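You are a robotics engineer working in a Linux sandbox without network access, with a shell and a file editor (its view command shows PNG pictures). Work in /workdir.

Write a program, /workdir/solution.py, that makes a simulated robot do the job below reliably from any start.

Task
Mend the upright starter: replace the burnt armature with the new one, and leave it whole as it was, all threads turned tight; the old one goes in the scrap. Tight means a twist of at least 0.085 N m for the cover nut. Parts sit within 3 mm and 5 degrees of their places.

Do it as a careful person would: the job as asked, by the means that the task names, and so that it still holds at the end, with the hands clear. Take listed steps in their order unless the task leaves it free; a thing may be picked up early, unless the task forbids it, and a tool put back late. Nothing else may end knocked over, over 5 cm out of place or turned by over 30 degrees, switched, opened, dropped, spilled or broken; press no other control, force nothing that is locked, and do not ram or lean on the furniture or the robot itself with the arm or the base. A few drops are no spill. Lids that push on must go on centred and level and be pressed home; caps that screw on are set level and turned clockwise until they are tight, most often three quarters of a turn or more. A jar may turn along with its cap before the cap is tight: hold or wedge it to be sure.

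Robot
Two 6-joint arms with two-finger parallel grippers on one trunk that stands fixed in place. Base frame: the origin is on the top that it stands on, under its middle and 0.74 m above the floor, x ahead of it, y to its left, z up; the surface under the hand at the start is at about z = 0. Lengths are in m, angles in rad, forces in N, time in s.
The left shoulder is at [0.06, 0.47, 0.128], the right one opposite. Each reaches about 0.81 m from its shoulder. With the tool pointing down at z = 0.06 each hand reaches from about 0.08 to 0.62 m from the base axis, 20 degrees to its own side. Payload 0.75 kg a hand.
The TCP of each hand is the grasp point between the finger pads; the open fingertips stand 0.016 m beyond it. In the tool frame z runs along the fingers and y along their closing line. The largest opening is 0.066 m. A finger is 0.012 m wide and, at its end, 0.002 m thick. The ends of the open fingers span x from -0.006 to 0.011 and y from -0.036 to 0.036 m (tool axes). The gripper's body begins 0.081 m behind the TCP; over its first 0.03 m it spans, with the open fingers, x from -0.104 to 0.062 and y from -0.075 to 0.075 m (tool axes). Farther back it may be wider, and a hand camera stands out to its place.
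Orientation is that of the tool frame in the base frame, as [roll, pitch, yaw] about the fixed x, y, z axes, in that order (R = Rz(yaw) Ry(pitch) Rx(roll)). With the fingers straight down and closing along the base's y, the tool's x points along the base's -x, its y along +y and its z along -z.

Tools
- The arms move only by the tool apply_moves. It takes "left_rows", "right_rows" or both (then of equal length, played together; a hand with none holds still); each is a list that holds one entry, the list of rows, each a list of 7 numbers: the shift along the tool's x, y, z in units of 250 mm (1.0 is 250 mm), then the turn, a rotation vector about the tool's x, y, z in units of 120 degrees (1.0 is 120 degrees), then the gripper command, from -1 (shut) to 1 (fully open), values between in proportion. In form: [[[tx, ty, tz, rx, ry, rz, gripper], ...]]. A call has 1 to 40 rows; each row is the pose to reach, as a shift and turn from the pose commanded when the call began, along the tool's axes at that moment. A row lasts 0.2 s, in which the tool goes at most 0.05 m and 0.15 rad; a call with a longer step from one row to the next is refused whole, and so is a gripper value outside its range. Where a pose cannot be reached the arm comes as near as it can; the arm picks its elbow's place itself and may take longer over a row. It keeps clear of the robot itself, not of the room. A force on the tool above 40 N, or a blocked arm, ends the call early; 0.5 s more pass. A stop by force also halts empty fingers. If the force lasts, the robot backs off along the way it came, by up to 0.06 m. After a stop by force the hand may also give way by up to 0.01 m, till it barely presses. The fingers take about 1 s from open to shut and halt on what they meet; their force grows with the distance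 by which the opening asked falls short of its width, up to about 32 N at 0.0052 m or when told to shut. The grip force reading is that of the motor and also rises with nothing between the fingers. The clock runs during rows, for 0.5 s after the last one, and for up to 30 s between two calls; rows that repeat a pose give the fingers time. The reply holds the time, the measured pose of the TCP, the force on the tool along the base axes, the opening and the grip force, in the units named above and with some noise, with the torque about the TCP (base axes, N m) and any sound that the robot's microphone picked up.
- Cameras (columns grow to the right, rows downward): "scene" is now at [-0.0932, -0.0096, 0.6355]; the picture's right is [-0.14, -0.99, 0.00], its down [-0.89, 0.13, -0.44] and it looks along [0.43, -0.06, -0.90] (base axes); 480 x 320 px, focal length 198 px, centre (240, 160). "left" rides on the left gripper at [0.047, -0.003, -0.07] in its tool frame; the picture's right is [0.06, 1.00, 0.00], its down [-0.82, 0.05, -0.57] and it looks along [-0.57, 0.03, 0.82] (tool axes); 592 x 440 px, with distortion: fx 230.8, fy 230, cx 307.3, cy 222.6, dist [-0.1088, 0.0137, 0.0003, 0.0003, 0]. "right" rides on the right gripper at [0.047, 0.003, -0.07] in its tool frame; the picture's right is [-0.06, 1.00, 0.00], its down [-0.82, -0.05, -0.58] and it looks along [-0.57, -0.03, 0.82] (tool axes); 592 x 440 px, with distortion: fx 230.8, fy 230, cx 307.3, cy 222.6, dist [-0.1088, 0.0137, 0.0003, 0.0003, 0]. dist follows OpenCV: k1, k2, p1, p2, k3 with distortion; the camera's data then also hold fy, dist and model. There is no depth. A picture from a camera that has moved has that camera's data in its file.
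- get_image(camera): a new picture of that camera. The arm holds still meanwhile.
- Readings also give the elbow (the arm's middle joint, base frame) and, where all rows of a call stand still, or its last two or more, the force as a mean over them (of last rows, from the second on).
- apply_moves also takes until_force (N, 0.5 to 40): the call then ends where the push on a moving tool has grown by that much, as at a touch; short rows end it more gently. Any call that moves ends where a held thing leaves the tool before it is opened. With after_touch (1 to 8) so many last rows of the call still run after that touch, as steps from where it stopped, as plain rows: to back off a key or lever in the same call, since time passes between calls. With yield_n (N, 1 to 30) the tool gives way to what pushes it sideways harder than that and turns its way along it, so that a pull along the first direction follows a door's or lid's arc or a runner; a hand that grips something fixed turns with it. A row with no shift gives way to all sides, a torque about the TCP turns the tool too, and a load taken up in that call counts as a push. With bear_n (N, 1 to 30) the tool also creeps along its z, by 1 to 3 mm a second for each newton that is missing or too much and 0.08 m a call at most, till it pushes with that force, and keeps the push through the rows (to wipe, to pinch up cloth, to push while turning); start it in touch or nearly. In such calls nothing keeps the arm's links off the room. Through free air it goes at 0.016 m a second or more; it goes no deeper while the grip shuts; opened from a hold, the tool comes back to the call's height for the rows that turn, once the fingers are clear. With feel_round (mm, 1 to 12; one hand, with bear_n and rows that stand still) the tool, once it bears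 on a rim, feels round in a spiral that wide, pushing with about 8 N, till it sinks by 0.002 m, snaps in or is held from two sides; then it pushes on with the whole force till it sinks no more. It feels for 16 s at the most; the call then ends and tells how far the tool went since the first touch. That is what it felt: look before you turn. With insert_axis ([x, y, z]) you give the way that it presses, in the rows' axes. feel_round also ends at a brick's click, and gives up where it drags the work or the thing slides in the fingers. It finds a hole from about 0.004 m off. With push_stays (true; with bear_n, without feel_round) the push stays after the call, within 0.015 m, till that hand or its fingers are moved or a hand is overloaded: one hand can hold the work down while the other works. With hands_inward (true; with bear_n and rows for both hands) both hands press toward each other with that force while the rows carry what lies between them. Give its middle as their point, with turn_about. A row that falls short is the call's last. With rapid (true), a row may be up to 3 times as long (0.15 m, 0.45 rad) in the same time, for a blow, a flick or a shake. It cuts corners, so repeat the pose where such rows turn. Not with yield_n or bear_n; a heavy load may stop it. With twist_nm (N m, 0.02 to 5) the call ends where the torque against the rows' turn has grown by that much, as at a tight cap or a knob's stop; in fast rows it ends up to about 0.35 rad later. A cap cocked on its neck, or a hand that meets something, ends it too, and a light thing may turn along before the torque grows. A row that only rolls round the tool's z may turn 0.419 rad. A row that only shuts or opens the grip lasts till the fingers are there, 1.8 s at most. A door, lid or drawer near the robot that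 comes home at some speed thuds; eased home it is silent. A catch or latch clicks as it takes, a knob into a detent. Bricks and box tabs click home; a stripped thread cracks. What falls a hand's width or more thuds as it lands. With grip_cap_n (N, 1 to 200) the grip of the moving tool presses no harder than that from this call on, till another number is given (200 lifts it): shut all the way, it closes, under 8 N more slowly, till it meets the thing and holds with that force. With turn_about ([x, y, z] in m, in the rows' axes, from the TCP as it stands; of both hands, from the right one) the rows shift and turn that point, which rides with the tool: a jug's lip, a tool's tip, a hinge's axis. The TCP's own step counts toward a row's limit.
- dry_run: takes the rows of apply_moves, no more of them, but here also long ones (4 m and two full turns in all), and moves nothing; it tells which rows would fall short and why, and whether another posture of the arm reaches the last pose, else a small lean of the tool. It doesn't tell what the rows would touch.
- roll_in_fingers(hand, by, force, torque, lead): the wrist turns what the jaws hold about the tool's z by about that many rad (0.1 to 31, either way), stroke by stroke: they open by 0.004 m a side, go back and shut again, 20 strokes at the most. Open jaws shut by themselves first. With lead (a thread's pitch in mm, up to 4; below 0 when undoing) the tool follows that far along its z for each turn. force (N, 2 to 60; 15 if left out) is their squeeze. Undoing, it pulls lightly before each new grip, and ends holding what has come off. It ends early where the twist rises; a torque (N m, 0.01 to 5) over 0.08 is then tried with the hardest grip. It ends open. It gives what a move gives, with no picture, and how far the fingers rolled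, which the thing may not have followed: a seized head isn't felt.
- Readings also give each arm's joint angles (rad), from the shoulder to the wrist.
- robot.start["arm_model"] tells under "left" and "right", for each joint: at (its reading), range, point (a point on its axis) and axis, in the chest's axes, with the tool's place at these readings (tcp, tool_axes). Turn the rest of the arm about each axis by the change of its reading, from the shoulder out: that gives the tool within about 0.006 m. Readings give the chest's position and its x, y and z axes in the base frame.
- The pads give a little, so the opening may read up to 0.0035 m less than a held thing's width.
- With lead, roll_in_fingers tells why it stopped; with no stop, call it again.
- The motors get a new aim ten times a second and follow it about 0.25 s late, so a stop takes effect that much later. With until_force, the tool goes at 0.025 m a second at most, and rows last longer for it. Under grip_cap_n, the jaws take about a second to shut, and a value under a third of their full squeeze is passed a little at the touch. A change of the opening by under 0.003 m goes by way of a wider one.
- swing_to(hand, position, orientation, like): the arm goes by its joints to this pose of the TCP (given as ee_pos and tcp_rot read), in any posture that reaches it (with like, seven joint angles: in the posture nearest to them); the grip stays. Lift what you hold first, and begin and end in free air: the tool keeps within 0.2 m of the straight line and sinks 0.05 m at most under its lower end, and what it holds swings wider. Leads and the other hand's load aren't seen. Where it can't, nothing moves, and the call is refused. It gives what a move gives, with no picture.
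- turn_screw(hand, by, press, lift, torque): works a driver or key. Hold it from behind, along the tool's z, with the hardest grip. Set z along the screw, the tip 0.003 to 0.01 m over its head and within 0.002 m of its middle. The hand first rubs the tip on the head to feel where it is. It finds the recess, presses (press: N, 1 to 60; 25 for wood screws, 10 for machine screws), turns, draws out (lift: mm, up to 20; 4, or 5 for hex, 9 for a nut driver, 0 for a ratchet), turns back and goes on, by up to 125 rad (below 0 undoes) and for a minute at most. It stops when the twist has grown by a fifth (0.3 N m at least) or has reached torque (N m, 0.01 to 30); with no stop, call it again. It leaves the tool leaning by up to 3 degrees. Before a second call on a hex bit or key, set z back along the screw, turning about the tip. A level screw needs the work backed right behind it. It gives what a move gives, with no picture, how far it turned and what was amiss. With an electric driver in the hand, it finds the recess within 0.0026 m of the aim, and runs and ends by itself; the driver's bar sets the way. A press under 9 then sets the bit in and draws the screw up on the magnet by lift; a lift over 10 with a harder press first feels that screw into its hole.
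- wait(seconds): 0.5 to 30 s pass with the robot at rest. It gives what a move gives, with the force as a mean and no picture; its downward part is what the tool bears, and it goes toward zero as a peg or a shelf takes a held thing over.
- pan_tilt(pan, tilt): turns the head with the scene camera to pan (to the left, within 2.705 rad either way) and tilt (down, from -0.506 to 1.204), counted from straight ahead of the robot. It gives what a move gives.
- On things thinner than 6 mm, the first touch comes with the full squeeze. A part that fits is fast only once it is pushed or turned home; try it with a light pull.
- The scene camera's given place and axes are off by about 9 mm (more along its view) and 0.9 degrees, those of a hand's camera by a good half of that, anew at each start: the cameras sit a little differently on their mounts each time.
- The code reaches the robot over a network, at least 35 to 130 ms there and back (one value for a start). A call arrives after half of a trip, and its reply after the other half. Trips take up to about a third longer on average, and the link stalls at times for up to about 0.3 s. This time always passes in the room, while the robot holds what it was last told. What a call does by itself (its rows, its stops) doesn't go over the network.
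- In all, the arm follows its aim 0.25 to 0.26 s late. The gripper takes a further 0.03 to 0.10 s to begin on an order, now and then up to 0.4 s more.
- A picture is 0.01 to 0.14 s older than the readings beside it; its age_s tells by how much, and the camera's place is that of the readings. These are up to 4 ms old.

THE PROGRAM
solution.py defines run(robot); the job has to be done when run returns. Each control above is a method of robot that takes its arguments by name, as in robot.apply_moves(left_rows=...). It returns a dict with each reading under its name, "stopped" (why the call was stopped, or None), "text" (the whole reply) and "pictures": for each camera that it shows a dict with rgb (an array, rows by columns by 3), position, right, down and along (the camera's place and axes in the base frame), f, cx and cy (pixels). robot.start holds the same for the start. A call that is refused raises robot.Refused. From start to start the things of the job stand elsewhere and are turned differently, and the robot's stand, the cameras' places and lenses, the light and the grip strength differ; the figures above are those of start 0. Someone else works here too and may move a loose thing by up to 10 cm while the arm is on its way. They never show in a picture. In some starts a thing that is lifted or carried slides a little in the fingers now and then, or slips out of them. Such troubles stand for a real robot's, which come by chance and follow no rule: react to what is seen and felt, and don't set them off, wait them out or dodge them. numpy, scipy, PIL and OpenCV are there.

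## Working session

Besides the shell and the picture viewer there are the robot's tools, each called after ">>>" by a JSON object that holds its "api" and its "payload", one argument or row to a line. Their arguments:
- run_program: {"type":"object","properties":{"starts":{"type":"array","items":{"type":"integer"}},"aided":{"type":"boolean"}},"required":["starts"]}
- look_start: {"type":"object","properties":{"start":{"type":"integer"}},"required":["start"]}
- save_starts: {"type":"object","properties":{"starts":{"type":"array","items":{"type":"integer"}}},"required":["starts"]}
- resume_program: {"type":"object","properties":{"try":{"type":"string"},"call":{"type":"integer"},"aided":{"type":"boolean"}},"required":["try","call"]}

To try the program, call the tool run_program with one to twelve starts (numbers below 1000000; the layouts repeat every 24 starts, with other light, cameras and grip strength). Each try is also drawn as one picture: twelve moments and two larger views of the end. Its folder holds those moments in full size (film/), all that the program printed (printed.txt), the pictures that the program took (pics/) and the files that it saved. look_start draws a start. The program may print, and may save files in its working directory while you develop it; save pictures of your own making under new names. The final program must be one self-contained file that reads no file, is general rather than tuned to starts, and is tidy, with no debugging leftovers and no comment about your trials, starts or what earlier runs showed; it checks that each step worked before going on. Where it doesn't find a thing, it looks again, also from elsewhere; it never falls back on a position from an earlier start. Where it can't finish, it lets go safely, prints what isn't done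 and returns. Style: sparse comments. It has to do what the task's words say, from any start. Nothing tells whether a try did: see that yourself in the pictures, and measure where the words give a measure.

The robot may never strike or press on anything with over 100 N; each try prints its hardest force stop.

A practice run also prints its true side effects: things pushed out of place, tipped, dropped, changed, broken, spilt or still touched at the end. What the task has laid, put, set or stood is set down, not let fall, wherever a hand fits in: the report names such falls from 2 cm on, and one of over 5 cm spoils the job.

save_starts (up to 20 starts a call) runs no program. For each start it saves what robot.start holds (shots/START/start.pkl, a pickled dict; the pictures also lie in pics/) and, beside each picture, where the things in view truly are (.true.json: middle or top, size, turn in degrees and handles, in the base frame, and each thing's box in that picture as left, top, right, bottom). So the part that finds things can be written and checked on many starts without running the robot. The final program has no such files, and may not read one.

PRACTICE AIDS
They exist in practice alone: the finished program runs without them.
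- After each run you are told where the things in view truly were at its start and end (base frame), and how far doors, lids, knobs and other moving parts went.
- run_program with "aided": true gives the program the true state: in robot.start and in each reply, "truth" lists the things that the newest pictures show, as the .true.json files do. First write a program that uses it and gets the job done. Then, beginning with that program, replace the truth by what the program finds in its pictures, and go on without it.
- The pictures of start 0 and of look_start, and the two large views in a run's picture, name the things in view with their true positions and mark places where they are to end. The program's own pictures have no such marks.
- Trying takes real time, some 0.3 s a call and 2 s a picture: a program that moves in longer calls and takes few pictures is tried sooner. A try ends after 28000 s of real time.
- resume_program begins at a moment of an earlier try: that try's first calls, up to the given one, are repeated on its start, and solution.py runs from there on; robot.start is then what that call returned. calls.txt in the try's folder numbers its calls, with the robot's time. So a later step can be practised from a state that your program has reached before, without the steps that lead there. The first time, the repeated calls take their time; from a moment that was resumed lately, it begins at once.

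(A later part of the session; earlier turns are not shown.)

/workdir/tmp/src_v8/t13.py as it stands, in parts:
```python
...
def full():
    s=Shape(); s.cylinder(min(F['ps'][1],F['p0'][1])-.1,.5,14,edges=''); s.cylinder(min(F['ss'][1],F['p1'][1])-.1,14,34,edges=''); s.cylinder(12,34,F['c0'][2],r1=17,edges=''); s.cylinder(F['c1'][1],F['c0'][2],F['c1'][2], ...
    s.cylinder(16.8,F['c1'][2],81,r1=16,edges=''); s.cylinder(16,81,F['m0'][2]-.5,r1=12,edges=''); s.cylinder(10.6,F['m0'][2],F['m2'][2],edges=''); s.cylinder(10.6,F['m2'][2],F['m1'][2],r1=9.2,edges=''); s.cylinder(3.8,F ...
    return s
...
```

```bash
sed -n 1440,1952p /workdir/solution.py
```

```text
    # Finding

    def find(self, arm, thing):
        picture = arm.look()
        if thing in self.fitted:
            if not self.sight(arm, picture):
                self.find_starter()
        elif not self.spot(picture, thing):
            self.search(thing)

    def find_starter(self):
        for arm in self.arms:
            self.move(arm, PARK)
        x, y = self.belief.starter()[:2, 3]
        places = table_places((x - 0.13, x + 0.13), (y - 0.13, y + 0.13), 0.008)
        score, T = hunt(self.overview(), self.starter_shape(), [UPRIGHT], places, 0.003)
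        if score < 0.3:
            raise Trouble("the starter isn't found")
        turn = wrap(heading(T[:3, 0]) - heading(self.belief.starter()[:3, 0]), np.pi)
        self.belief.place_starter(pose(T[:3, 3], self.belief.starter()[:3, :3]) @ spin(turn), 0.006, 2 * DEG)

    def look_over(self, place, heights=(0.17, 0.22, 0.27)):
        """Bring a hand's camera over this place. Gives the arm."""
        room = self.room()
        arms = sorted(self.arms, key=lambda arm: (bool(arm.held), norm(arm.shoulder - place)))
        for height, lean, arm in product(heights, (0, 0.3, -0.3, 0.6), arms):
            R = rot(heading(place - arm.shoulder) * Z) @ rot(-lean * Y) @ DOWN
            T = pose(place - R @ [0.02 - 0.3 * height, 0, height], R)
            if arm.reaches(T, margin=0.06) and room.clearance(arm, arm.joints(T), OPEN, arm.burden()) > 0.02:
                self.travel(arm, T)
                return arm

    def guesses(self, thing, last):
        """Look round the last place, on the starter and all over the table. Yields likely poses of a thing."""
        top = apply(self.belief.starter(), PLATE_Z * MM * Z)
        for place in sorted([last, top, *LOOKOUTS], key=lambda at: norm((at - last)[:2]) - 0.04 * (at is top)):
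            arm = self.look_over(place) if place is not top or isinstance(thing, Part) else None
            if arm:
                fits = [self.perched(arm, thing)] if place is top else self.sweep(arm.look(), thing, place)
                yield from (T for score, T in sorted(fits, key=first, reverse=True) if score > 0.36)

    def sweep(self, picture, thing, place):
        """Look for a thing on the table round this place."""
        picture = self.screened(picture, thing)
        pitch = thing.shape.size() / 25 + 0.003
        places = self.grounded(place + table_places((-0.15, 0.15), (-0.15, 0.15), pitch), thing)
        places = places[picture.shows(apply(inv(picture.camera), places + 0.01 * Z))]
        if not len(places):
            return []
        if thing in (self.cover, self.plate):
            return [self.tumbled(picture, thing, at, 4) for at in blobs(picture, thing.shape, places)]
        return [hunt(picture, thing.shape, thing.rests, places, 0.003, tries=6)]

    def perched(self, arm, part):
        """Look for a part on the starter: over its seat, or tipped off it to some side."""
        picture = arm.look()
        self.sight(arm, picture)
        seat, centre = self.seat(part), pose(part.shape.points().mean(0))
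        fits = [self.fit(picture, part, raised(seat, z), 0.004, 6 * DEG)
                for z in np.arange(0, min(part.entry - seat[2, 3] + 0.008, 0.04), 0.008)]
        if part in (self.cover, self.plate):
            for (tilt, aside), u, turn in product(((35, 0.018), (65, 0.038)), circle(1, 0, 8), (0, 90)):
                T = nudge(seat @ centre, np.r_[aside * u + 0.006 * Z, tilt * DEG * np.cross(Z, u)])
                fits.append(self.fit(picture, part, T @ spin(turn * DEG) @ inv(centre), 0.008, 16 * DEG))
        return max(((share * (T[2, 3] > seat[2, 3] - 0.0025), T) for share, T in fits), key=first)

    def search(self, thing):
        """Find a loose thing that isn't where it was, and make sure of it from close by."""
        last, thing.pose = thing.pose, None
        best = (0.0, last)
        try:
            for T in self.guesses(thing, flat(thing.foot(last))[:3, 3]):
                thing.pose = T @ spin(np.pi) if T[2, 2] > 0.7 and T[:3, 0] @ last[:3, 0] < 0 else T
                arm = self.look_over(thing.foot()[:3, 3], 0.06 + thing.shape.size() / 2 + np.arange(4) * 0.04)
                share = self.spot(arm.look(), thing) if arm else 0.0
                if share > best[0] and self.apart(thing, thing.foot()[:3, 3]):
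                    best = (share, thing.pose)
                thing.pose = None
                if best[0] > SURE:
                    break
        finally:
            thing.pose = best[1]
        if not best[0]:
            raise Trouble(f"the {thing.name} isn't found")

    def grounded(self, places, thing):
        """Places raised onto what is there, without those that other parts take up."""
        for T, corner in ((self.belief.starter(), BASE), (self.tray.pose, TRAY_FLOOR)):
            if isinstance(thing, Part):
                places[(abs(apply(inv(T), places)) < corner)[:, :2].all(1), 2] = corner[2]
        return places[self.apart(thing, places)]

    def apart(self, thing, places):
        """Which of these places aren't those of a part that could be taken for this one."""
        free = np.ones(places.shape[:-1], bool)
        for other in self.others(thing) if isinstance(thing, Part) else []:
            if isinstance(other, Part) and (thing in self.nuts or other not in self.nuts):
                free &= norm((places - other.foot()[:3, 3])[..., :2]) > (0.014 if other in self.nuts else 0.026)
        return free

    def inspect(self, part):
        """Look closely at a loose part and the things round it, so that the hand may come nearer to them."""
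        arm = self.look_over(part.foot()[:3, 3], (0.13, 0.17, 0.22))
        if arm:
            picture = arm.look()
            for thing in self.others(part, 0.12):
                if self.spot(picture, thing):
                    thing.margin = 0.003
            if not self.spot(picture, part):
                self.search(part)

    # Taking

    def approach(self, part, targets, grips=None):
        """Bring open fingers round the part."""
        arm = grip = hold = None
        for _ in range(6):
            here = self.where(part)
            if not (arm and grip.suits(here) and self.room(part).admits(arm, part.way(here, grip, hold), grip.wide)):
                plan = self.plan(part, targets, grips)
                if plan is None:
                    raise Trouble(f"no hand can move the {part.name}")
                arm, grip, hold, here = plan
                if part in self.fitted:
                    part.seat = inv(self.belief.starter()) @ here
                else:
                    part.pose = here
            self.travel(arm, backed(part.way(here, grip, hold)[0], min(HOVER, part.lift(here))), grip.wide)
            over = arm.q
            self.find(arm, part)
            if norm(gap(here, self.where(part)) * [1, 1, 1, 0.03, 0.03, 0.03]) < 0.0035 and norm(arm.q - over) < 0.02:
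                T = part.way(self.where(part), grip, hold)[0]
                arm.glide(backed(T, 0.01), T, step=0.005)
                arm.settle(T, within=0.7 * MM)
                if norm(gap(T, arm.tool())[:3]) < 0.003:
                    return arm, grip, hold
                arm.glide(backed(arm.tool(), HOVER), free=False)
        raise Trouble(f"the fingers don't get round the {part.name}")

    def take(self, part, targets):
        arm, grip, hold = self.approach(part, targets)
        place = self.where(part)
        if part in self.nuts and abs(place[2, 2]) < 0.7:
            arm.lower(0.014, step=0.003, lag=0.004)
            arm.relax()
            hold = inv(arm.tool()) @ place
        arm.fingers(0, LIGHT_GRIP if grip.swings(place) else 200)
        self.possess(arm, part, grip, hold)
        path = part.way(place, grip, hold)[1:]
        if grip.swings(place):
            arm.glide(*path[:-1], step=0.005, free=False)
            arm.fingers(0)
            path = path[-1:]
        arm.glide(*path, step=0.005, free=False)
        self.watch(arm)
        return arm

    def fetch(self, part, targets):
        """Take a loose part so that it can go to one of the targets, and first make that possible."""
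        for attempt in range(6):
            if self.plan(part, targets):
                break
            if attempt:
                self.make_way(part, targets)
            else:
                self.inspect(part)
        return self.take(part, targets)

    def relays(self, part, targets):
        """Sets of places from which a part comes nearer to its targets, best first."""
        for rest, lean in zip(part.rests, NUT_LEANS if part in self.nuts else part.rests[:1 if part.weight else 2]):
            free = self.free_places(part, rest)
            for places in ([way[-1] for way in islice(self.ways(part, free, targets, eases=(0.5,)), 60)], free):
                targets = [T @ inv(rest) @ lean for T in places]
                yield from (places, targets)

    def make_way(self, part, targets):
        """Lay a part where or how it is easier to take, or else move a part that is next to it."""
        if any(self.shift(part, places) for places in self.relays(part, targets)) or part.weight and self.drag(part):
            return
        for other in self.others(part, 0.08):
            if isinstance(other, Part) and self.shift(other, self.free_places(other)):
                return

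    def shift(self, part, places):
        """Lay a part at one of these places, if a hand can."""
        if not self.plan(part, places):
            return False
        self.lay(self.take(part, places), places)
        return True

    def drag(self, part):
        """Slide an armature by its shaft to the nearest open ground where it can be taken, if a hand can."""
        room, here = self.room(part), part.alike(part.pose)[0]
        P = apply(here, part.shape.points())
        spare = lambda step: room.distance(P + step, np.zeros(len(P)))
        steps = {tuple((T - flat(part.foot()))[:3, 3]) for T in self.free_places(part, UPRIGHT)}
        for step in sorted(steps, key=norm)[:30]:
            places = [pose(step) @ here]
            if min(map(spare, np.linspace(0, step, 12))) < spare(0) - 0.002:
                continue
            if any(self.ways(part, places, places)) and self.plan(part, places, [SHAFT_GRIP]):
                arm, grip, hold = self.approach(part, places, [SHAFT_GRIP])
                arm.fingers(0)
                self.possess(arm, part, grip, hold)
                arm.glide(pose(step) @ arm.tool(), step=0.005, free=False)
                self.release(arm)
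                self.find(arm, part)
                return True
        return False

    def possess(self, arm, part, grip, hold):
        if not grip.holding(arm.opening):
            raise Trouble(f"the fingers miss the {part.name}")
        arm.held, arm.style, arm.hold, arm.load, part.pose = part, grip, hold, part.weight, None
        if part in self.fitted:
            self.fitted.remove(part)

    def watch(self, arm, strict=False, guided=False):
        """See how the held part sits in the fingers. Gives the picture of what is round it."""
        if arm.opening < EMPTY or strict and not arm.style.holding(arm.opening):
            raise Trouble(f"the {arm.held.name} has slipped")
        picture = arm.look()
        if not self.sight_held(arm, picture, guided) and strict:
            raise Trouble(f"the {arm.held.name} isn't seen in the hand")
        return picture.behind(arm.held.shape, arm.tool() @ arm.hold)

    # Placing

    def carry(self, arm, places, above=0.0):
        """Bring the held part over one of these places. Gives that place and a picture from there."""
        for _ in range(4):
            place, hold = self.choose(arm, places), arm.hold
            self.travel(arm, raised(arm.held.way(place, arm.style, hold)[-1], above))
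            picture = self.watch(arm)
            if norm(gap(hold, arm.hold)[3:]) < 4 * DEG:
                return place, picture
        raise Trouble(f"the {arm.held.name} doesn't keep still in the fingers")

    def lay(self, arm, places):
        self.put_down(arm, self.carry(arm, places)[0])

    def put_down(self, arm, place):
        part, grip = arm.held, arm.style
        path = part.way(place, grip, arm.hold)[::-1]
        if grip.rights(place):
            arm.glide(path[0], step=0.006)
            arm.fingers(0, LIGHT_GRIP)
            arm.glide(*path[1:], step=0.003, free=False)
            arm.fingers(grip.wide)
            arm.held, part.pose = None, place
            arm.glide(arm.tool() @ pose(-HOVER * Z), step=0.006)
        else:
            arm.glide(*path[:-1], raised(path[-1], 0.007), step=0.006, free=False)
            arm.hold = inv(path[-1]) @ place
            height = gap(path[-1], arm.tool())[2]
            arm.lower(height + 0.01, step=0.003, lag=0.003 if grip.swings(place) else 0.005, clear=height - 0.005)
            self.release(arm)
            part.pose = raised(flat(part.foot()), min(part.foot()[2, 3], 0.008)) @ part.rest(part.pose)
        self.find(arm, part)

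    def release(self, arm):
        part, arm.load = arm.held, 0.0
        arm.relax()
        pose_left = arm.tool() @ arm.hold
        arm.fingers(arm.style.wide)
        arm.held, part.pose = None, pose_left
        arm.glide(backed(arm.tool(), min(HOVER, part.lift(part.pose))), step=0.006)

    def insert(self, arm):
        """Lower the held part onto its seat, feeling round where it is stopped on the way."""
        part = arm.held
        place, picture = self.carry(arm, self.seats(part))
        part.seat = inv(self.belief.starter()) @ place
        if not self.sight(arm, picture):
            self.find_starter()
            raise Trouble("the starter isn't where it was")
        rise = top = part.entry - part.seat[2, 3] + 0.003
        drift, reach = np.zeros(2), 2 * MM if part.weight else 0.8 * MM
        for probe in PROBES * reach:
            aim = lambda: pose(np.r_[probe - drift, rise]) @ self.seat(part) @ inv(arm.hold)
            arm.glide(aim(), step=0.005)
            self.sight(arm, self.watch(arm, strict=True, guided=rise < top))
            arm.settle(aim(), point=arm.hold[:3, 3])
            arm.lower(rise + 0.008, step=0.0045, clear=rise - 0.037 if part.weight else 0)
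            self.watch(arm, guided=True)
            *aside, short = gap(self.seat(part), arm.tool() @ arm.hold)[:3]
            if short < (0.01 if part.weight else 0.002):
                self.release(arm)
                if self.stands(arm, part) > (0.01 if part.weight else 0.0025):
                    raise Trouble(f"the {part.name} doesn't sit in its place")
                self.fitted.append(part)
                part.pose = None
                return
            rise, drift = min(short + 0.004, top), (0.6 * (aside - probe + drift)).clip(-reach, reach)
        raise Trouble(f"the {part.name} doesn't go home")

    def stands(self, arm, part):
        """Look how far a part's highest side stands above its seat."""
        picture = arm.look()
        self.sight(arm, picture if part in self.fitted else picture.behind(part.shape, self.seat(part)))
        picture.camera = arm.tool() @ arm.mount()
        seat = self.seat(part)
        doubt = spread([0.8 * MM, 0.8 * MM, 2.5 * MM], [2 * DEG, 2 * DEG, 1.5 * DEG])
        found, share = match(picture.behind(HOUSING, self.belief.starter()), part.shape, seat, doubt)
        off = gap(seat, found)
        return off[2] + norm(off[3:5]) * norm(part.shape.points()[:, :2]).max() if share > 0.35 else np.inf

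    def recover(self):
        """After trouble: draw the hands up, find what they have lost and lay down what they hold."""
        for arm in self.arms:
            if norm(arm.q - PARK) < 0.2 and not arm.held:
                continue
            arm.sync()
            part, rise = arm.held, HOVER
            if part:
                arm.fingers(0)
                at = arm.tool() @ arm.hold
                if arm.opening < EMPTY:
                    arm.held, arm.load, part.pose = None, 0.0, flat(at) @ part.rests[0]
                elif norm(gap(self.belief.starter(), at)[:2]) < 0.05:
                    rise = part.lift(at)
            elif arm.grip == 0:
                arm.fingers(min(arm.opening + 0.012, OPEN))
            away = (raised if arm.held else backed)(arm.tool(), rise)
            if rise > 0 and arm.reaches(away):
                arm.glide(away, step=0.005, free=False)
            if arm.held:
                self.watch(arm)
                rests = filter(arm.style.suits, part.rests[:1] if part.weight else part.rests)
                self.lay(arm, [place for rest in rests for place in self.free_places(part, rest)])
            elif part:
                self.search(part)


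# ---------------------------------------------------------------- the job

PITCH, THREAD = 0.8 * MM, 5 * MM
FLAT = 60 * DEG
# Jaws that squeeze a nut's flats are forced apart by a twist of at least their force times this lever.
TIGHT, NUT_SQUEEZE, NUT_LEVER = 0.085, 28, 5 * MM


class Job(Hands):
    def steps(self):
        a, b = self.nuts
        return [("take the first nut off", self.set_aside, a),
                ("take the second nut off", self.set_aside, b),
                ("take the cover off", self.set_aside, self.cover),
                ("take the brush plate off", self.set_aside, self.plate),
                ("scrap the burnt armature", self.scrap, self.burnt),
                ("put the new armature in", self.install, self.new),
                ("put the brush plate on", self.install, self.plate),
                ("put the cover on", self.install, self.cover),
                ("screw the first nut on", self.run_down, a),
                ("screw the second nut on", self.run_down, b),
                ("tighten the nuts", self.tighten, [b, a])]

    def persist(self, step, *arguments):
        for attempt in range(8):
            try:
                if attempt:
                    self.recover()
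                return step(*arguments)
            except (Trouble, self.robot.Refused) as error:
                trouble = error
        raise trouble

    def withdraw(self):
        """Let go of everything and park the arms."""
        for arm in self.arms:
            with suppress(Trouble, self.robot.Refused):
                if arm.held:
                    arm.lower(0.3, step=0.008)
            with suppress(Trouble, self.robot.Refused):
                if arm.held:
                    self.release(arm)
            with suppress(Trouble, self.robot.Refused):
                self.move(arm, PARK)

    def set_aside(self, part):
        if self.where(part)[2, 3] > 0.05:
            places = self.free_places(part)
            self.lay((self.unscrew if self.on_stud(part) else self.take)(part, places), places)

    def scrap(self, part):
        places = lambda: [raised(flat(self.tray.pose), TRAY_FLOOR[2]) @ spin(a * DEG) @ LYING
                          for a in (0, 180, 12, -12, 168, 192)]
        inside = lambda: (abs(apply(inv(self.tray.pose), part.foot()[:3, 3])) < [0.055, 0.04, 0.012]).all()
        arm = None
        for _ in range(6):
            if part.pose is not None and inside():
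                return
            if not (arm and arm.held):
                arm = (self.take if part in self.fitted else self.fetch)(part, places())
            place, picture = self.carry(arm, places(), above=0.03)
            before = self.tray.pose
            if not self.spot(picture, self.tray):
                self.search(self.tray)
            elif norm(gap(before, self.tray.pose)[:2]) < 0.008:
                self.put_down(arm, place)
        raise Trouble("the burnt armature isn't in the scrap tray")

    def install(self, part):
        if part not in self.fitted and not self.on_stud(part):
            self.insert(self.fetch(part, self.seats(part)))

    # Nuts

    def on_stud(self, nut):
        """Whether it is a nut on its stud, where it may also have fallen back."""
        if nut in self.nuts and nut.pose is not None and nut.pose[2, 2] > 0.98:
            if (abs(gap(self.seat(nut), nut.pose)[:3]) < 0.003).all():
                self.fitted.append(nut)
                nut.pose = None
        return nut in self.nuts and nut in self.fitted

    def grip_nut(self, arm, nut, start, across=0.0, force=200):
        """Grip a nut by its flats, with the wrist rolled to about start."""
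        hold = pose(across * X) @ NUT_GRIP.holds[0]
        back = FLAT * np.trunc((start - arm.rolled()) / FLAT + 0.1 * np.sign(start))
        for turn in (back, -np.sign(start) * FLAT / 3, -np.sign(start) * FLAT / 3):
            if arm.grip != NUT_GRIP.wide:
                arm.fingers(NUT_GRIP.wide)
            if turn:
                arm.roll(turn)
            T = pose(self.where(nut)[:3, 3]) @ spin(heading((arm.tool() @ hold)[:3, 0])) @ inv(hold)
            arm.settle(T, within=0.8 * MM, height=0.8 * MM, twist=2 * DEG)
            arm.fingers(0, force)
            if arm.opening < 0.0108:
                break
        if not NUT_GRIP.holding(arm.opening):
            raise Trouble("the fingers miss the cover nut")

    def turn_nut(self, arm, nut, angle, **options):
        """Turn the gripped nut clockwise. Gives whether the twist rose."""
        start = arm.rolled()
        stopped = arm.roll(angle, **options)
        self.shift_nut(nut, -PITCH * (arm.rolled() - start) / (2 * np.pi))
        return stopped

    def shift_nut(self, nut, height):
        nut.seat[2, 3] = np.clip(nut.seat[2, 3] + height, NUT_Z * MM, NUT_Z * MM + THREAD)

    def leave_nut(self, arm, nut):
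        """Let go of a nut, and check that it has gone down as far as it was turned."""
        arm.relax()
        arm.fingers(NUT_GRIP.wide)
        arm.glide(raised(arm.tool(), 0.025))
        height = self.stands(arm, nut)
        if 0.002 < height < np.inf:
            self.shift_nut(nut, height - 0.001)
            raise Trouble("the cover nut hasn't gone down")

    def unscrew(self, nut, places):
        """Undo a nut till a light pull lifts it, and take it off."""
        arm, grip, hold = self.approach(nut, places)
        pull = 0.0045
        for _ in range(16):
            self.grip_nut(arm, nut, 160 * DEG)
            self.turn_nut(arm, nut, -FLAT * np.trunc((arm.rolled() + 165 * DEG) / FLAT))
            if nut.seat[2, 3] > NUT_Z * MM + THREAD - 1e-5:
                T = raised(arm.tool(), pull)
                arm.glide(T, step=0.002, free=False, relax=False)
                if T[2, 3] - arm.tool()[2, 3] < pull / 2:
                    self.possess(arm, nut, grip, hold)
                    arm.glide(raised(arm.tool(), nut.clear - (arm.tool() @ hold)[2, 3]), step=0.005, free=False)
                    self.watch(arm)
                    return arm
                arm.relax()
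                pull = min(pull + 0.002, 0.0105)
        raise Trouble("the cover nut doesn't come off")

    def run_down(self, nut):
        """Put a nut on and turn it till it almost bears: tightened alone, it would tip the cover."""
        self.install(nut)
        arm, *_ = self.approach(nut, self.seats(nut))
        left = lambda: (nut.seat[2, 3] - NUT_Z * MM - 0.3 * MM) / PITCH * 2 * np.pi
        while left() > 20 * DEG:
            self.grip_nut(arm, nut, -160 * DEG)
            if self.turn_nut(arm, nut, min(left(), 160 * DEG - arm.rolled()), twist_nm=0.06):
                break
        self.leave_nut(arm, nut)
        if left() > 2.5 * 2 * np.pi:
            self.set_aside(nut)
            raise Trouble("the cover nut jams on its thread")

    def snug(self, nut):
        """Turn a nut till its flats force the jaws apart. Gives the angle that this took."""
        arm, *_ = self.approach(nut, self.seats(nut))
        for stroke in range(14):
            self.grip_nut(arm, nut, -50 * DEG, across=1.5 * MM, force=NUT_SQUEEZE)
            flats = arm.opening
            for step in range(8):
                self.turn_nut(arm, nut, 10 * DEG, step=0.1)
                flats = min(flats, arm.opening)
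                if flats < 0.0097:
                    break
                if flats < 0.0108 and arm.opening > flats + 0.0005 and arm.squeeze * NUT_LEVER > TIGHT:
                    nut.seat[2, 3] = NUT_Z * MM
                    self.leave_nut(arm, nut)
                    return (8 * stroke + step + 1) * 10 * DEG
        self.leave_nut(arm, nut)
        raise Trouble("the cover nut doesn't get tight")

    def tighten(self, nuts):
        """Tighten the nuts by turns, till one has stayed tight while the other was turned."""
        for k in range(6):
            if self.snug(nuts[k % 2]) < 55 * DEG and k >= 2:
                return
        raise Trouble("the cover nuts don't stay tight")
```

```bash
cd /workdir/runs; cat > /workdir/tmp/sheet.py <<'E'
import glob,os,cv2,sys,numpy as np
def pics(d):
    ps=sorted(glob.glob(d+'/pics/*.png'),key=lambda p:int(os.path.basename(p).split('_')[0]))
    return [p for p in ps if 'scene' not in p]
for d in sorted(glob.glob('/workdir/runs/03[45]_start*')):
    tiles=[]
    for i,p in enumerate(pics(d)):
        im=cv2.resize(cv2.imread(p)[40:320,157:457],(135,126),interpolation=cv2.INTER_AREA)
        im=(255*(im/255.)**0.75).astype(np.uint8)
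        n,c=os.path.basename(p)[:-4].split('_')
        cv2.putText(im,n+c[0],(2,12),0,0.42,(0,255,0),1)
        tiles.append(im)
    while len(tiles)%12: tiles.append(np.zeros_like(tiles[0]))
    cv2.imwrite('/workdir/tmp/sheet_%s.png'%d[-3:],np.vstack([np.hstack(tiles[i:i+12]) for i in range(0,len(tiles),12)]))
E
python /workdir/tmp/sheet.py; ls /workdir/tmp/sheet_1*.png | wc -l
```

```text
24
```

View /workdir/tmp/sheet_123.png

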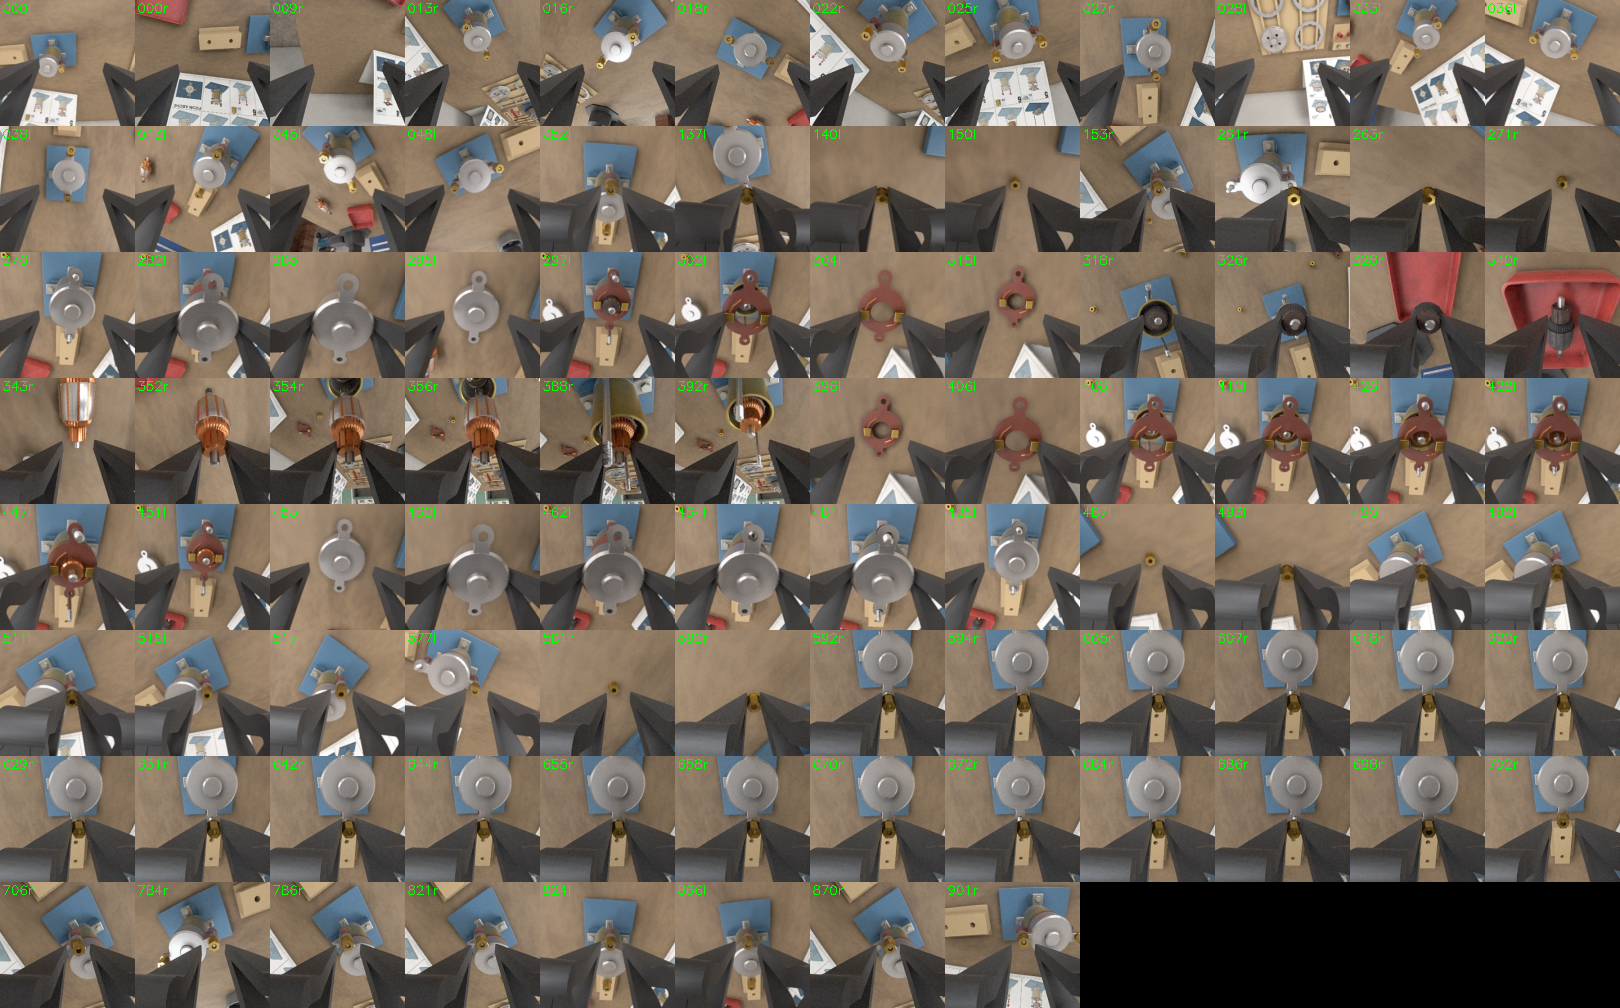

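View /workdir/tmp/sheet_122.png

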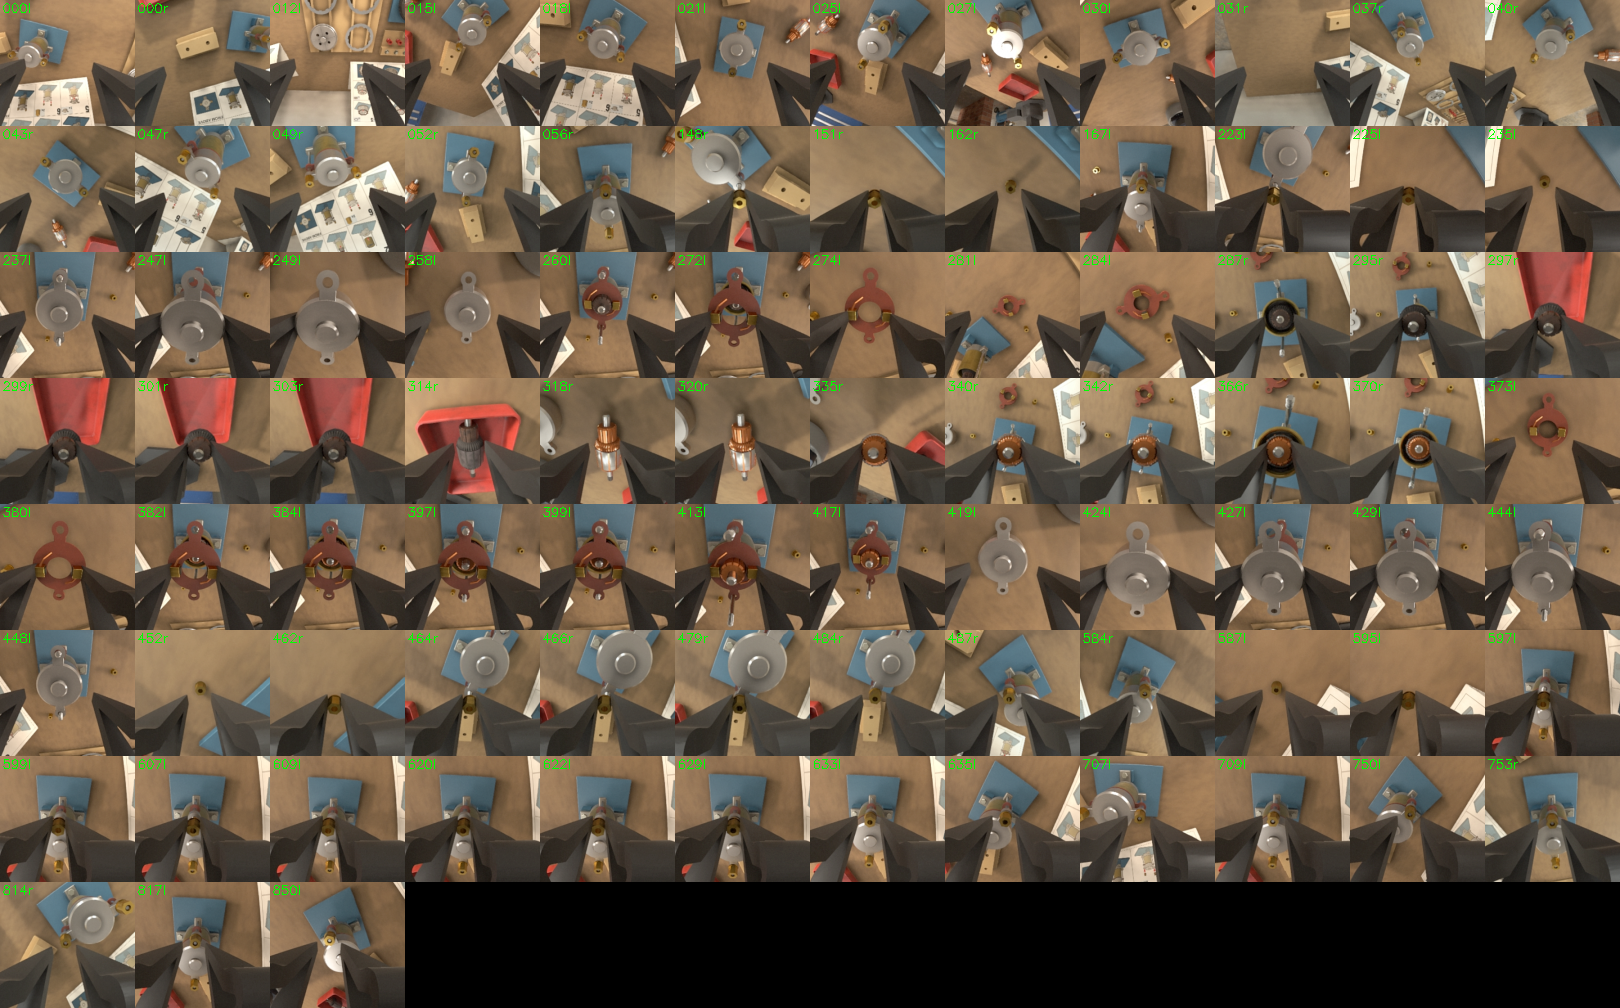

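View /workdir/tmp/sheet_132.png

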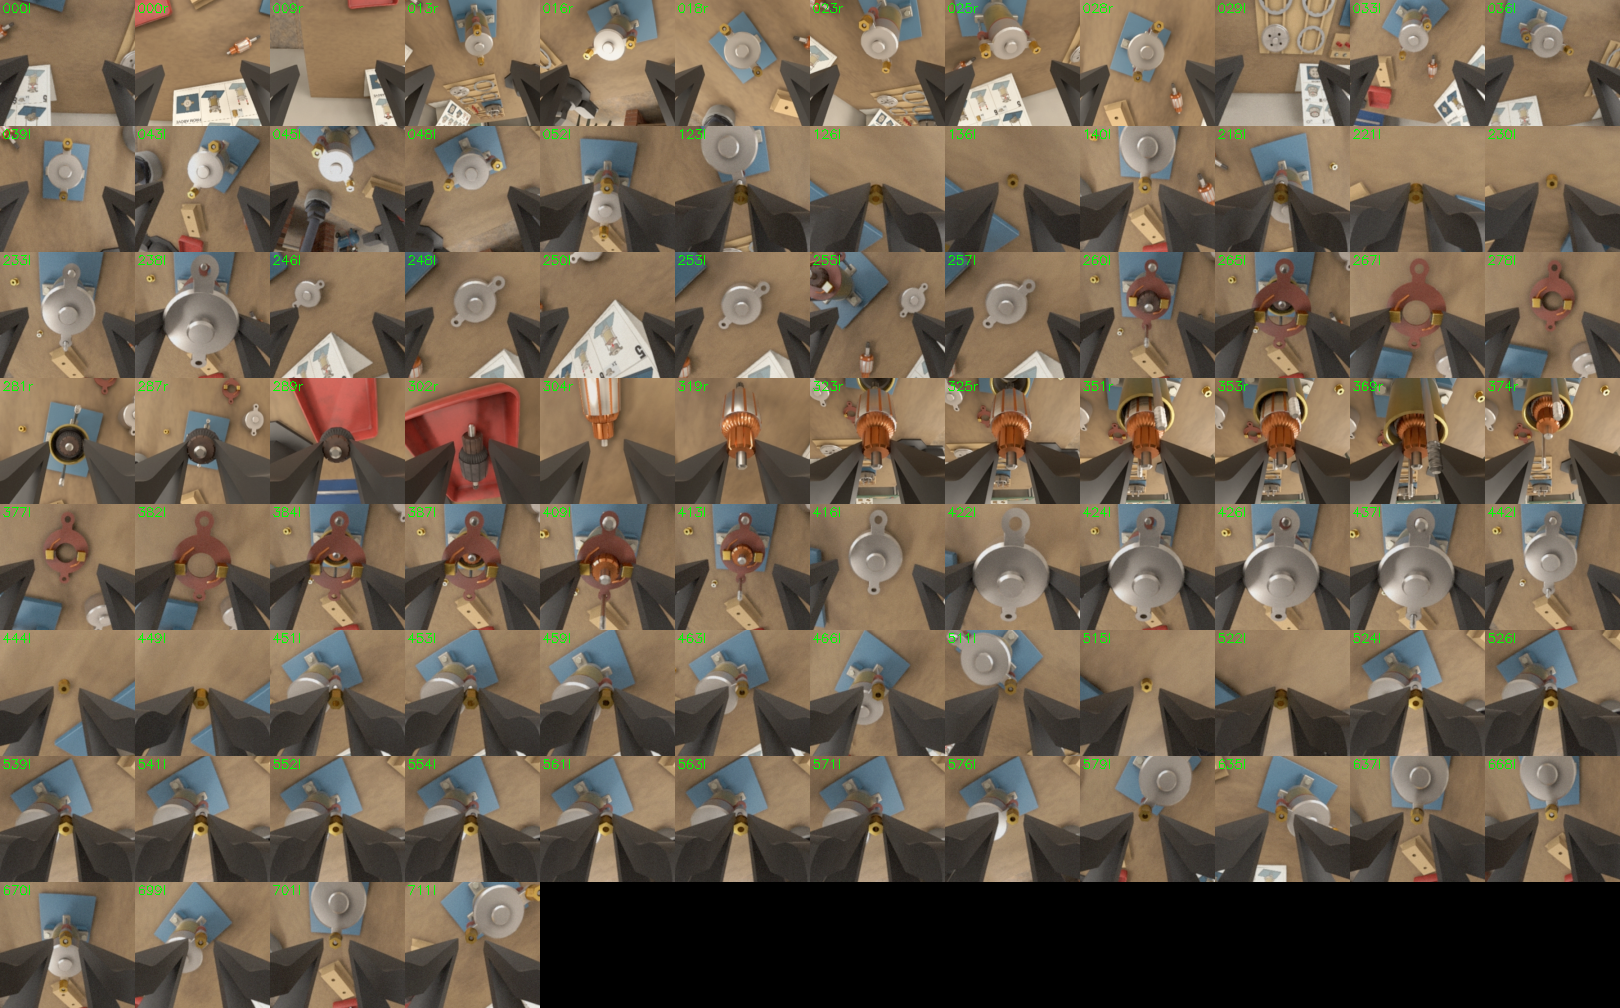

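View /workdir/tmp/sheet_121.png

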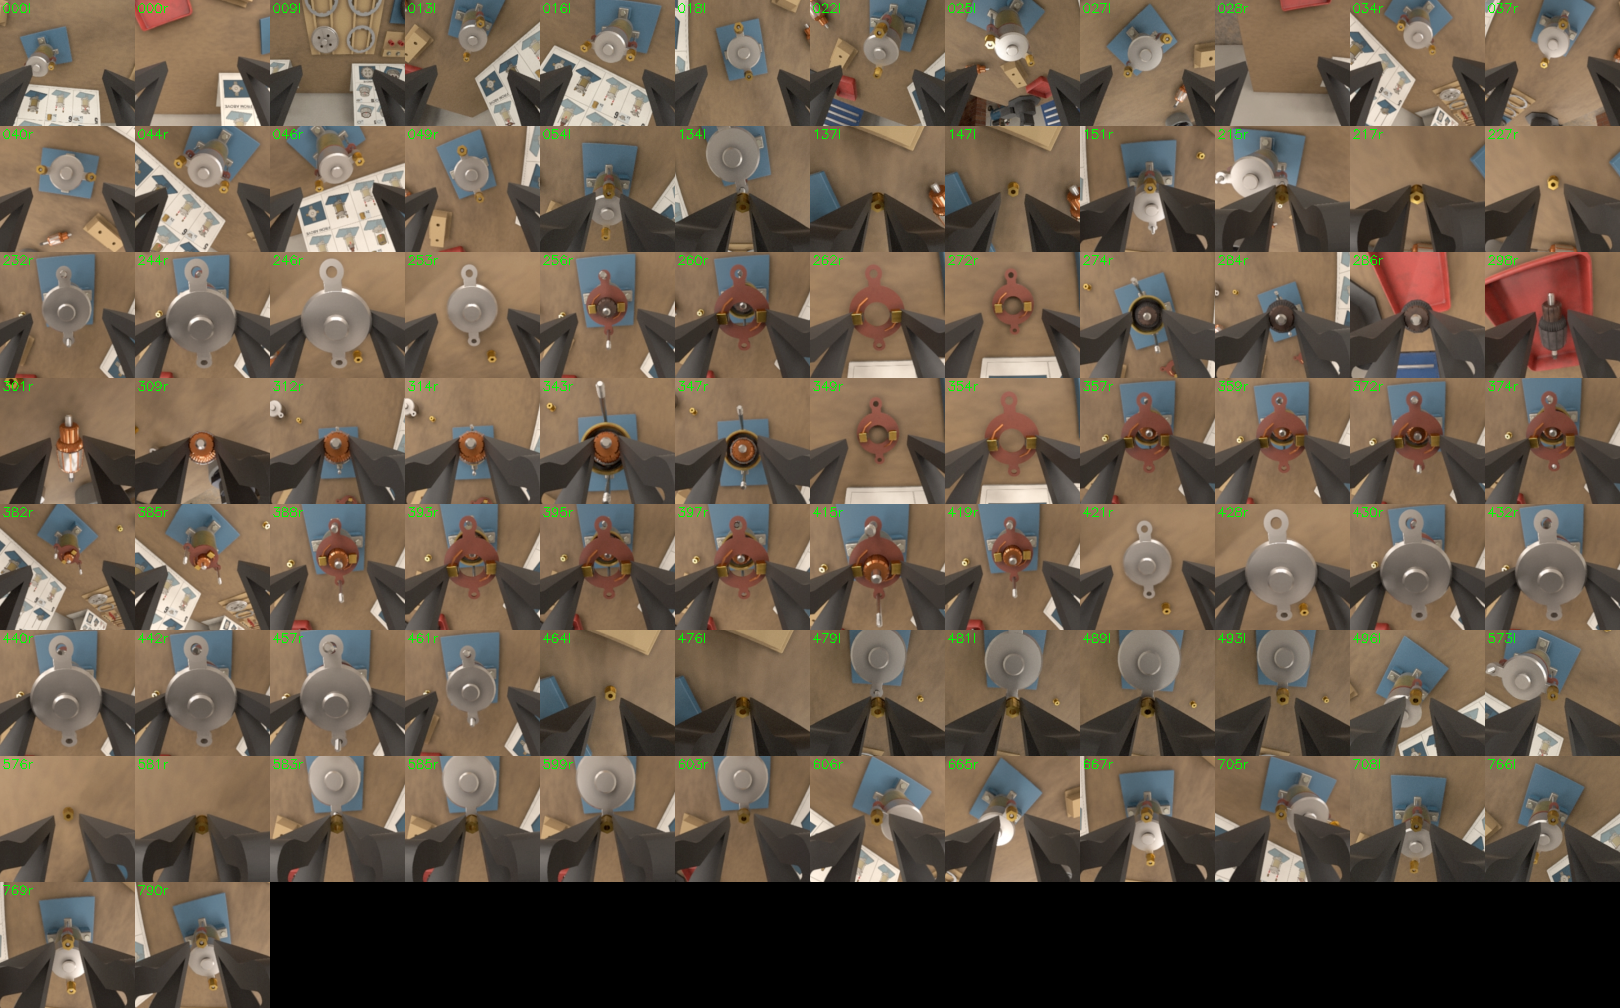

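View /workdir/tmp/sheet_136.png

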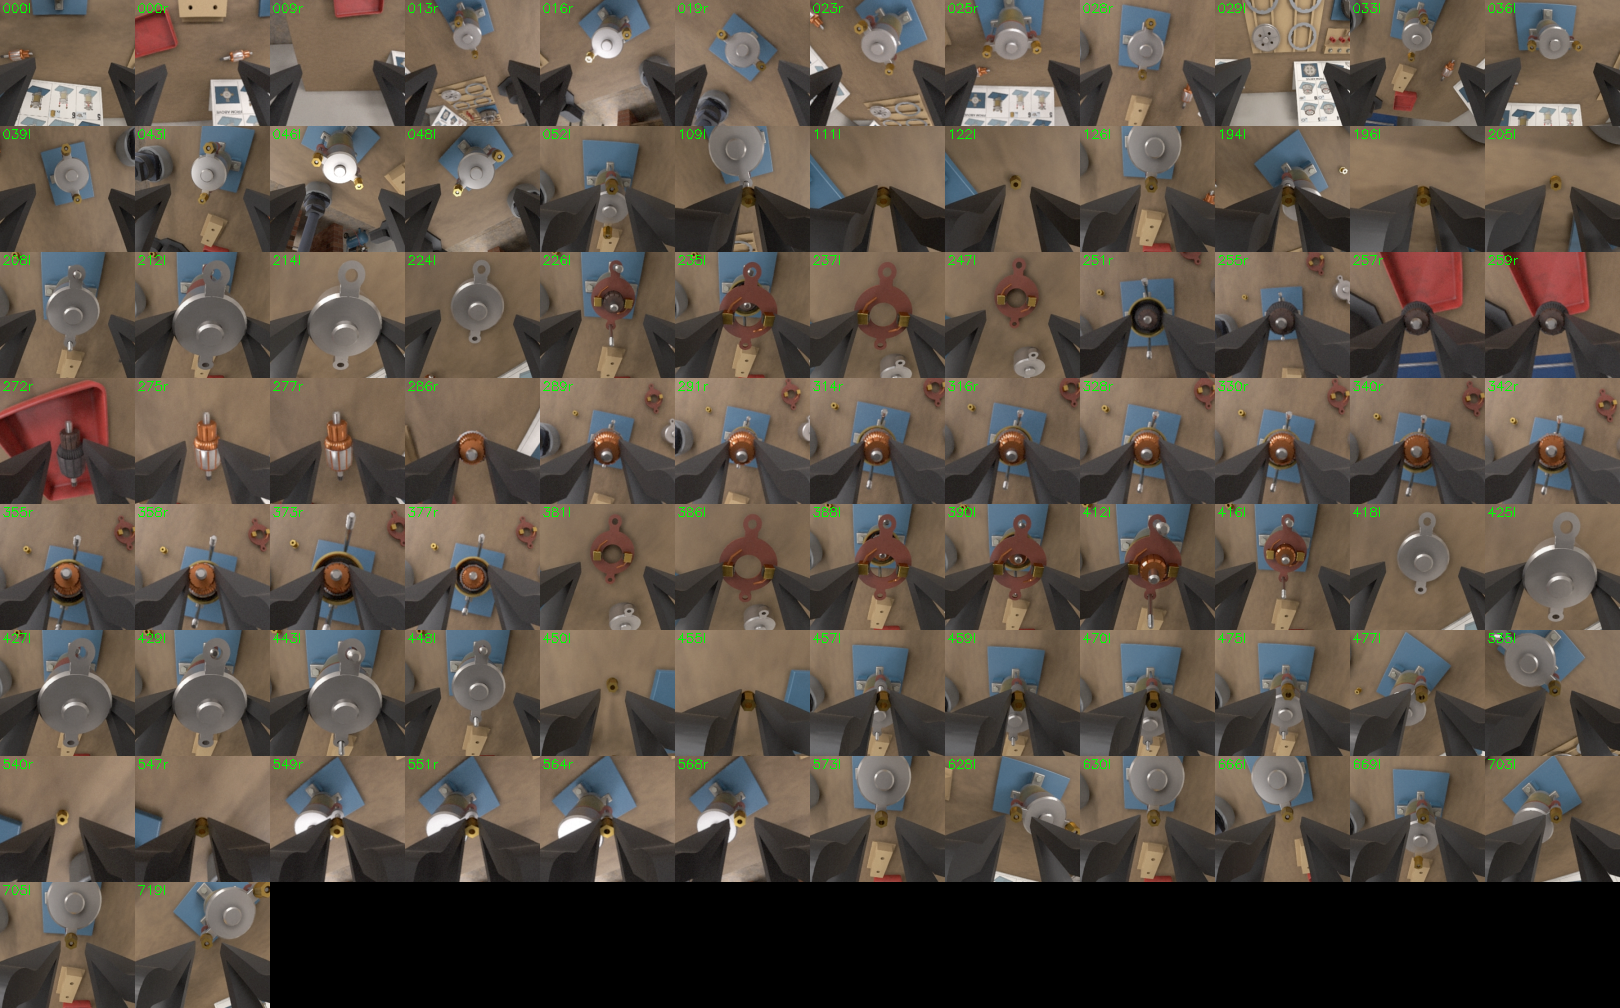

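```bash
cd /workdir/runs; cat > /workdir/tmp/sheet2.py <<'E'
import glob,os,cv2,sys,numpy as np
def pics(d):
    ps=sorted(glob.glob(d+'/pics/*.png'),key=lambda p:int(os.path.basename(p).split('_')[0]))
    return [p for p in ps if 'scene' not in p]
rows=[]
for d in sorted(glob.glob('/workdir/runs/03[45]_start*')):
    if d[-3:] in ('121','122','123','132','136'): continue
    tiles=[]
    for i,p in enumerate(pics(d)[16:]):
        im=cv2.resize(cv2.imread(p)[50:300,173:441],(90,84),interpolation=cv2.INTER_AREA)
        im=(255*(im/255.)**0.75).astype(np.uint8)
        n,c=os.path.basename(p)[:-4].split('_')
        cv2.putText(im,('S'+d[-3:] if i==0 else n+c[0]),(2,11),0,0.5 if i==0 else 0.33,(0,0,255) if i==0 else (0,255,0),2 if i==0 else 1)
        tiles.append(im)
    while len(tiles)%18: tiles.append(np.zeros_like(tiles[0]))
    rows.append(np.vstack([np.hstack(tiles[i:i+18]) for i in range(0,len(tiles),18)]+[np.full((6,1620,3),255,np.uint8)]))
for k in range(0,len(rows),3):
    cv2.imwrite('/workdir/tmp/multi_%d.png'%(k//3),np.vstack(rows[k:k+3]))
E
python /workdir/tmp/sheet2.py; ls /workdir/tmp/multi_*.png
```

```text
/workdir/tmp/multi_0.png
/workdir/tmp/multi_1.png
/workdir/tmp/multi_2.png
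/workdir/tmp/multi_3.png
/workdir/tmp/multi_4.png
/workdir/tmp/multi_5.png
/workdir/tmp/multi_6.png
```

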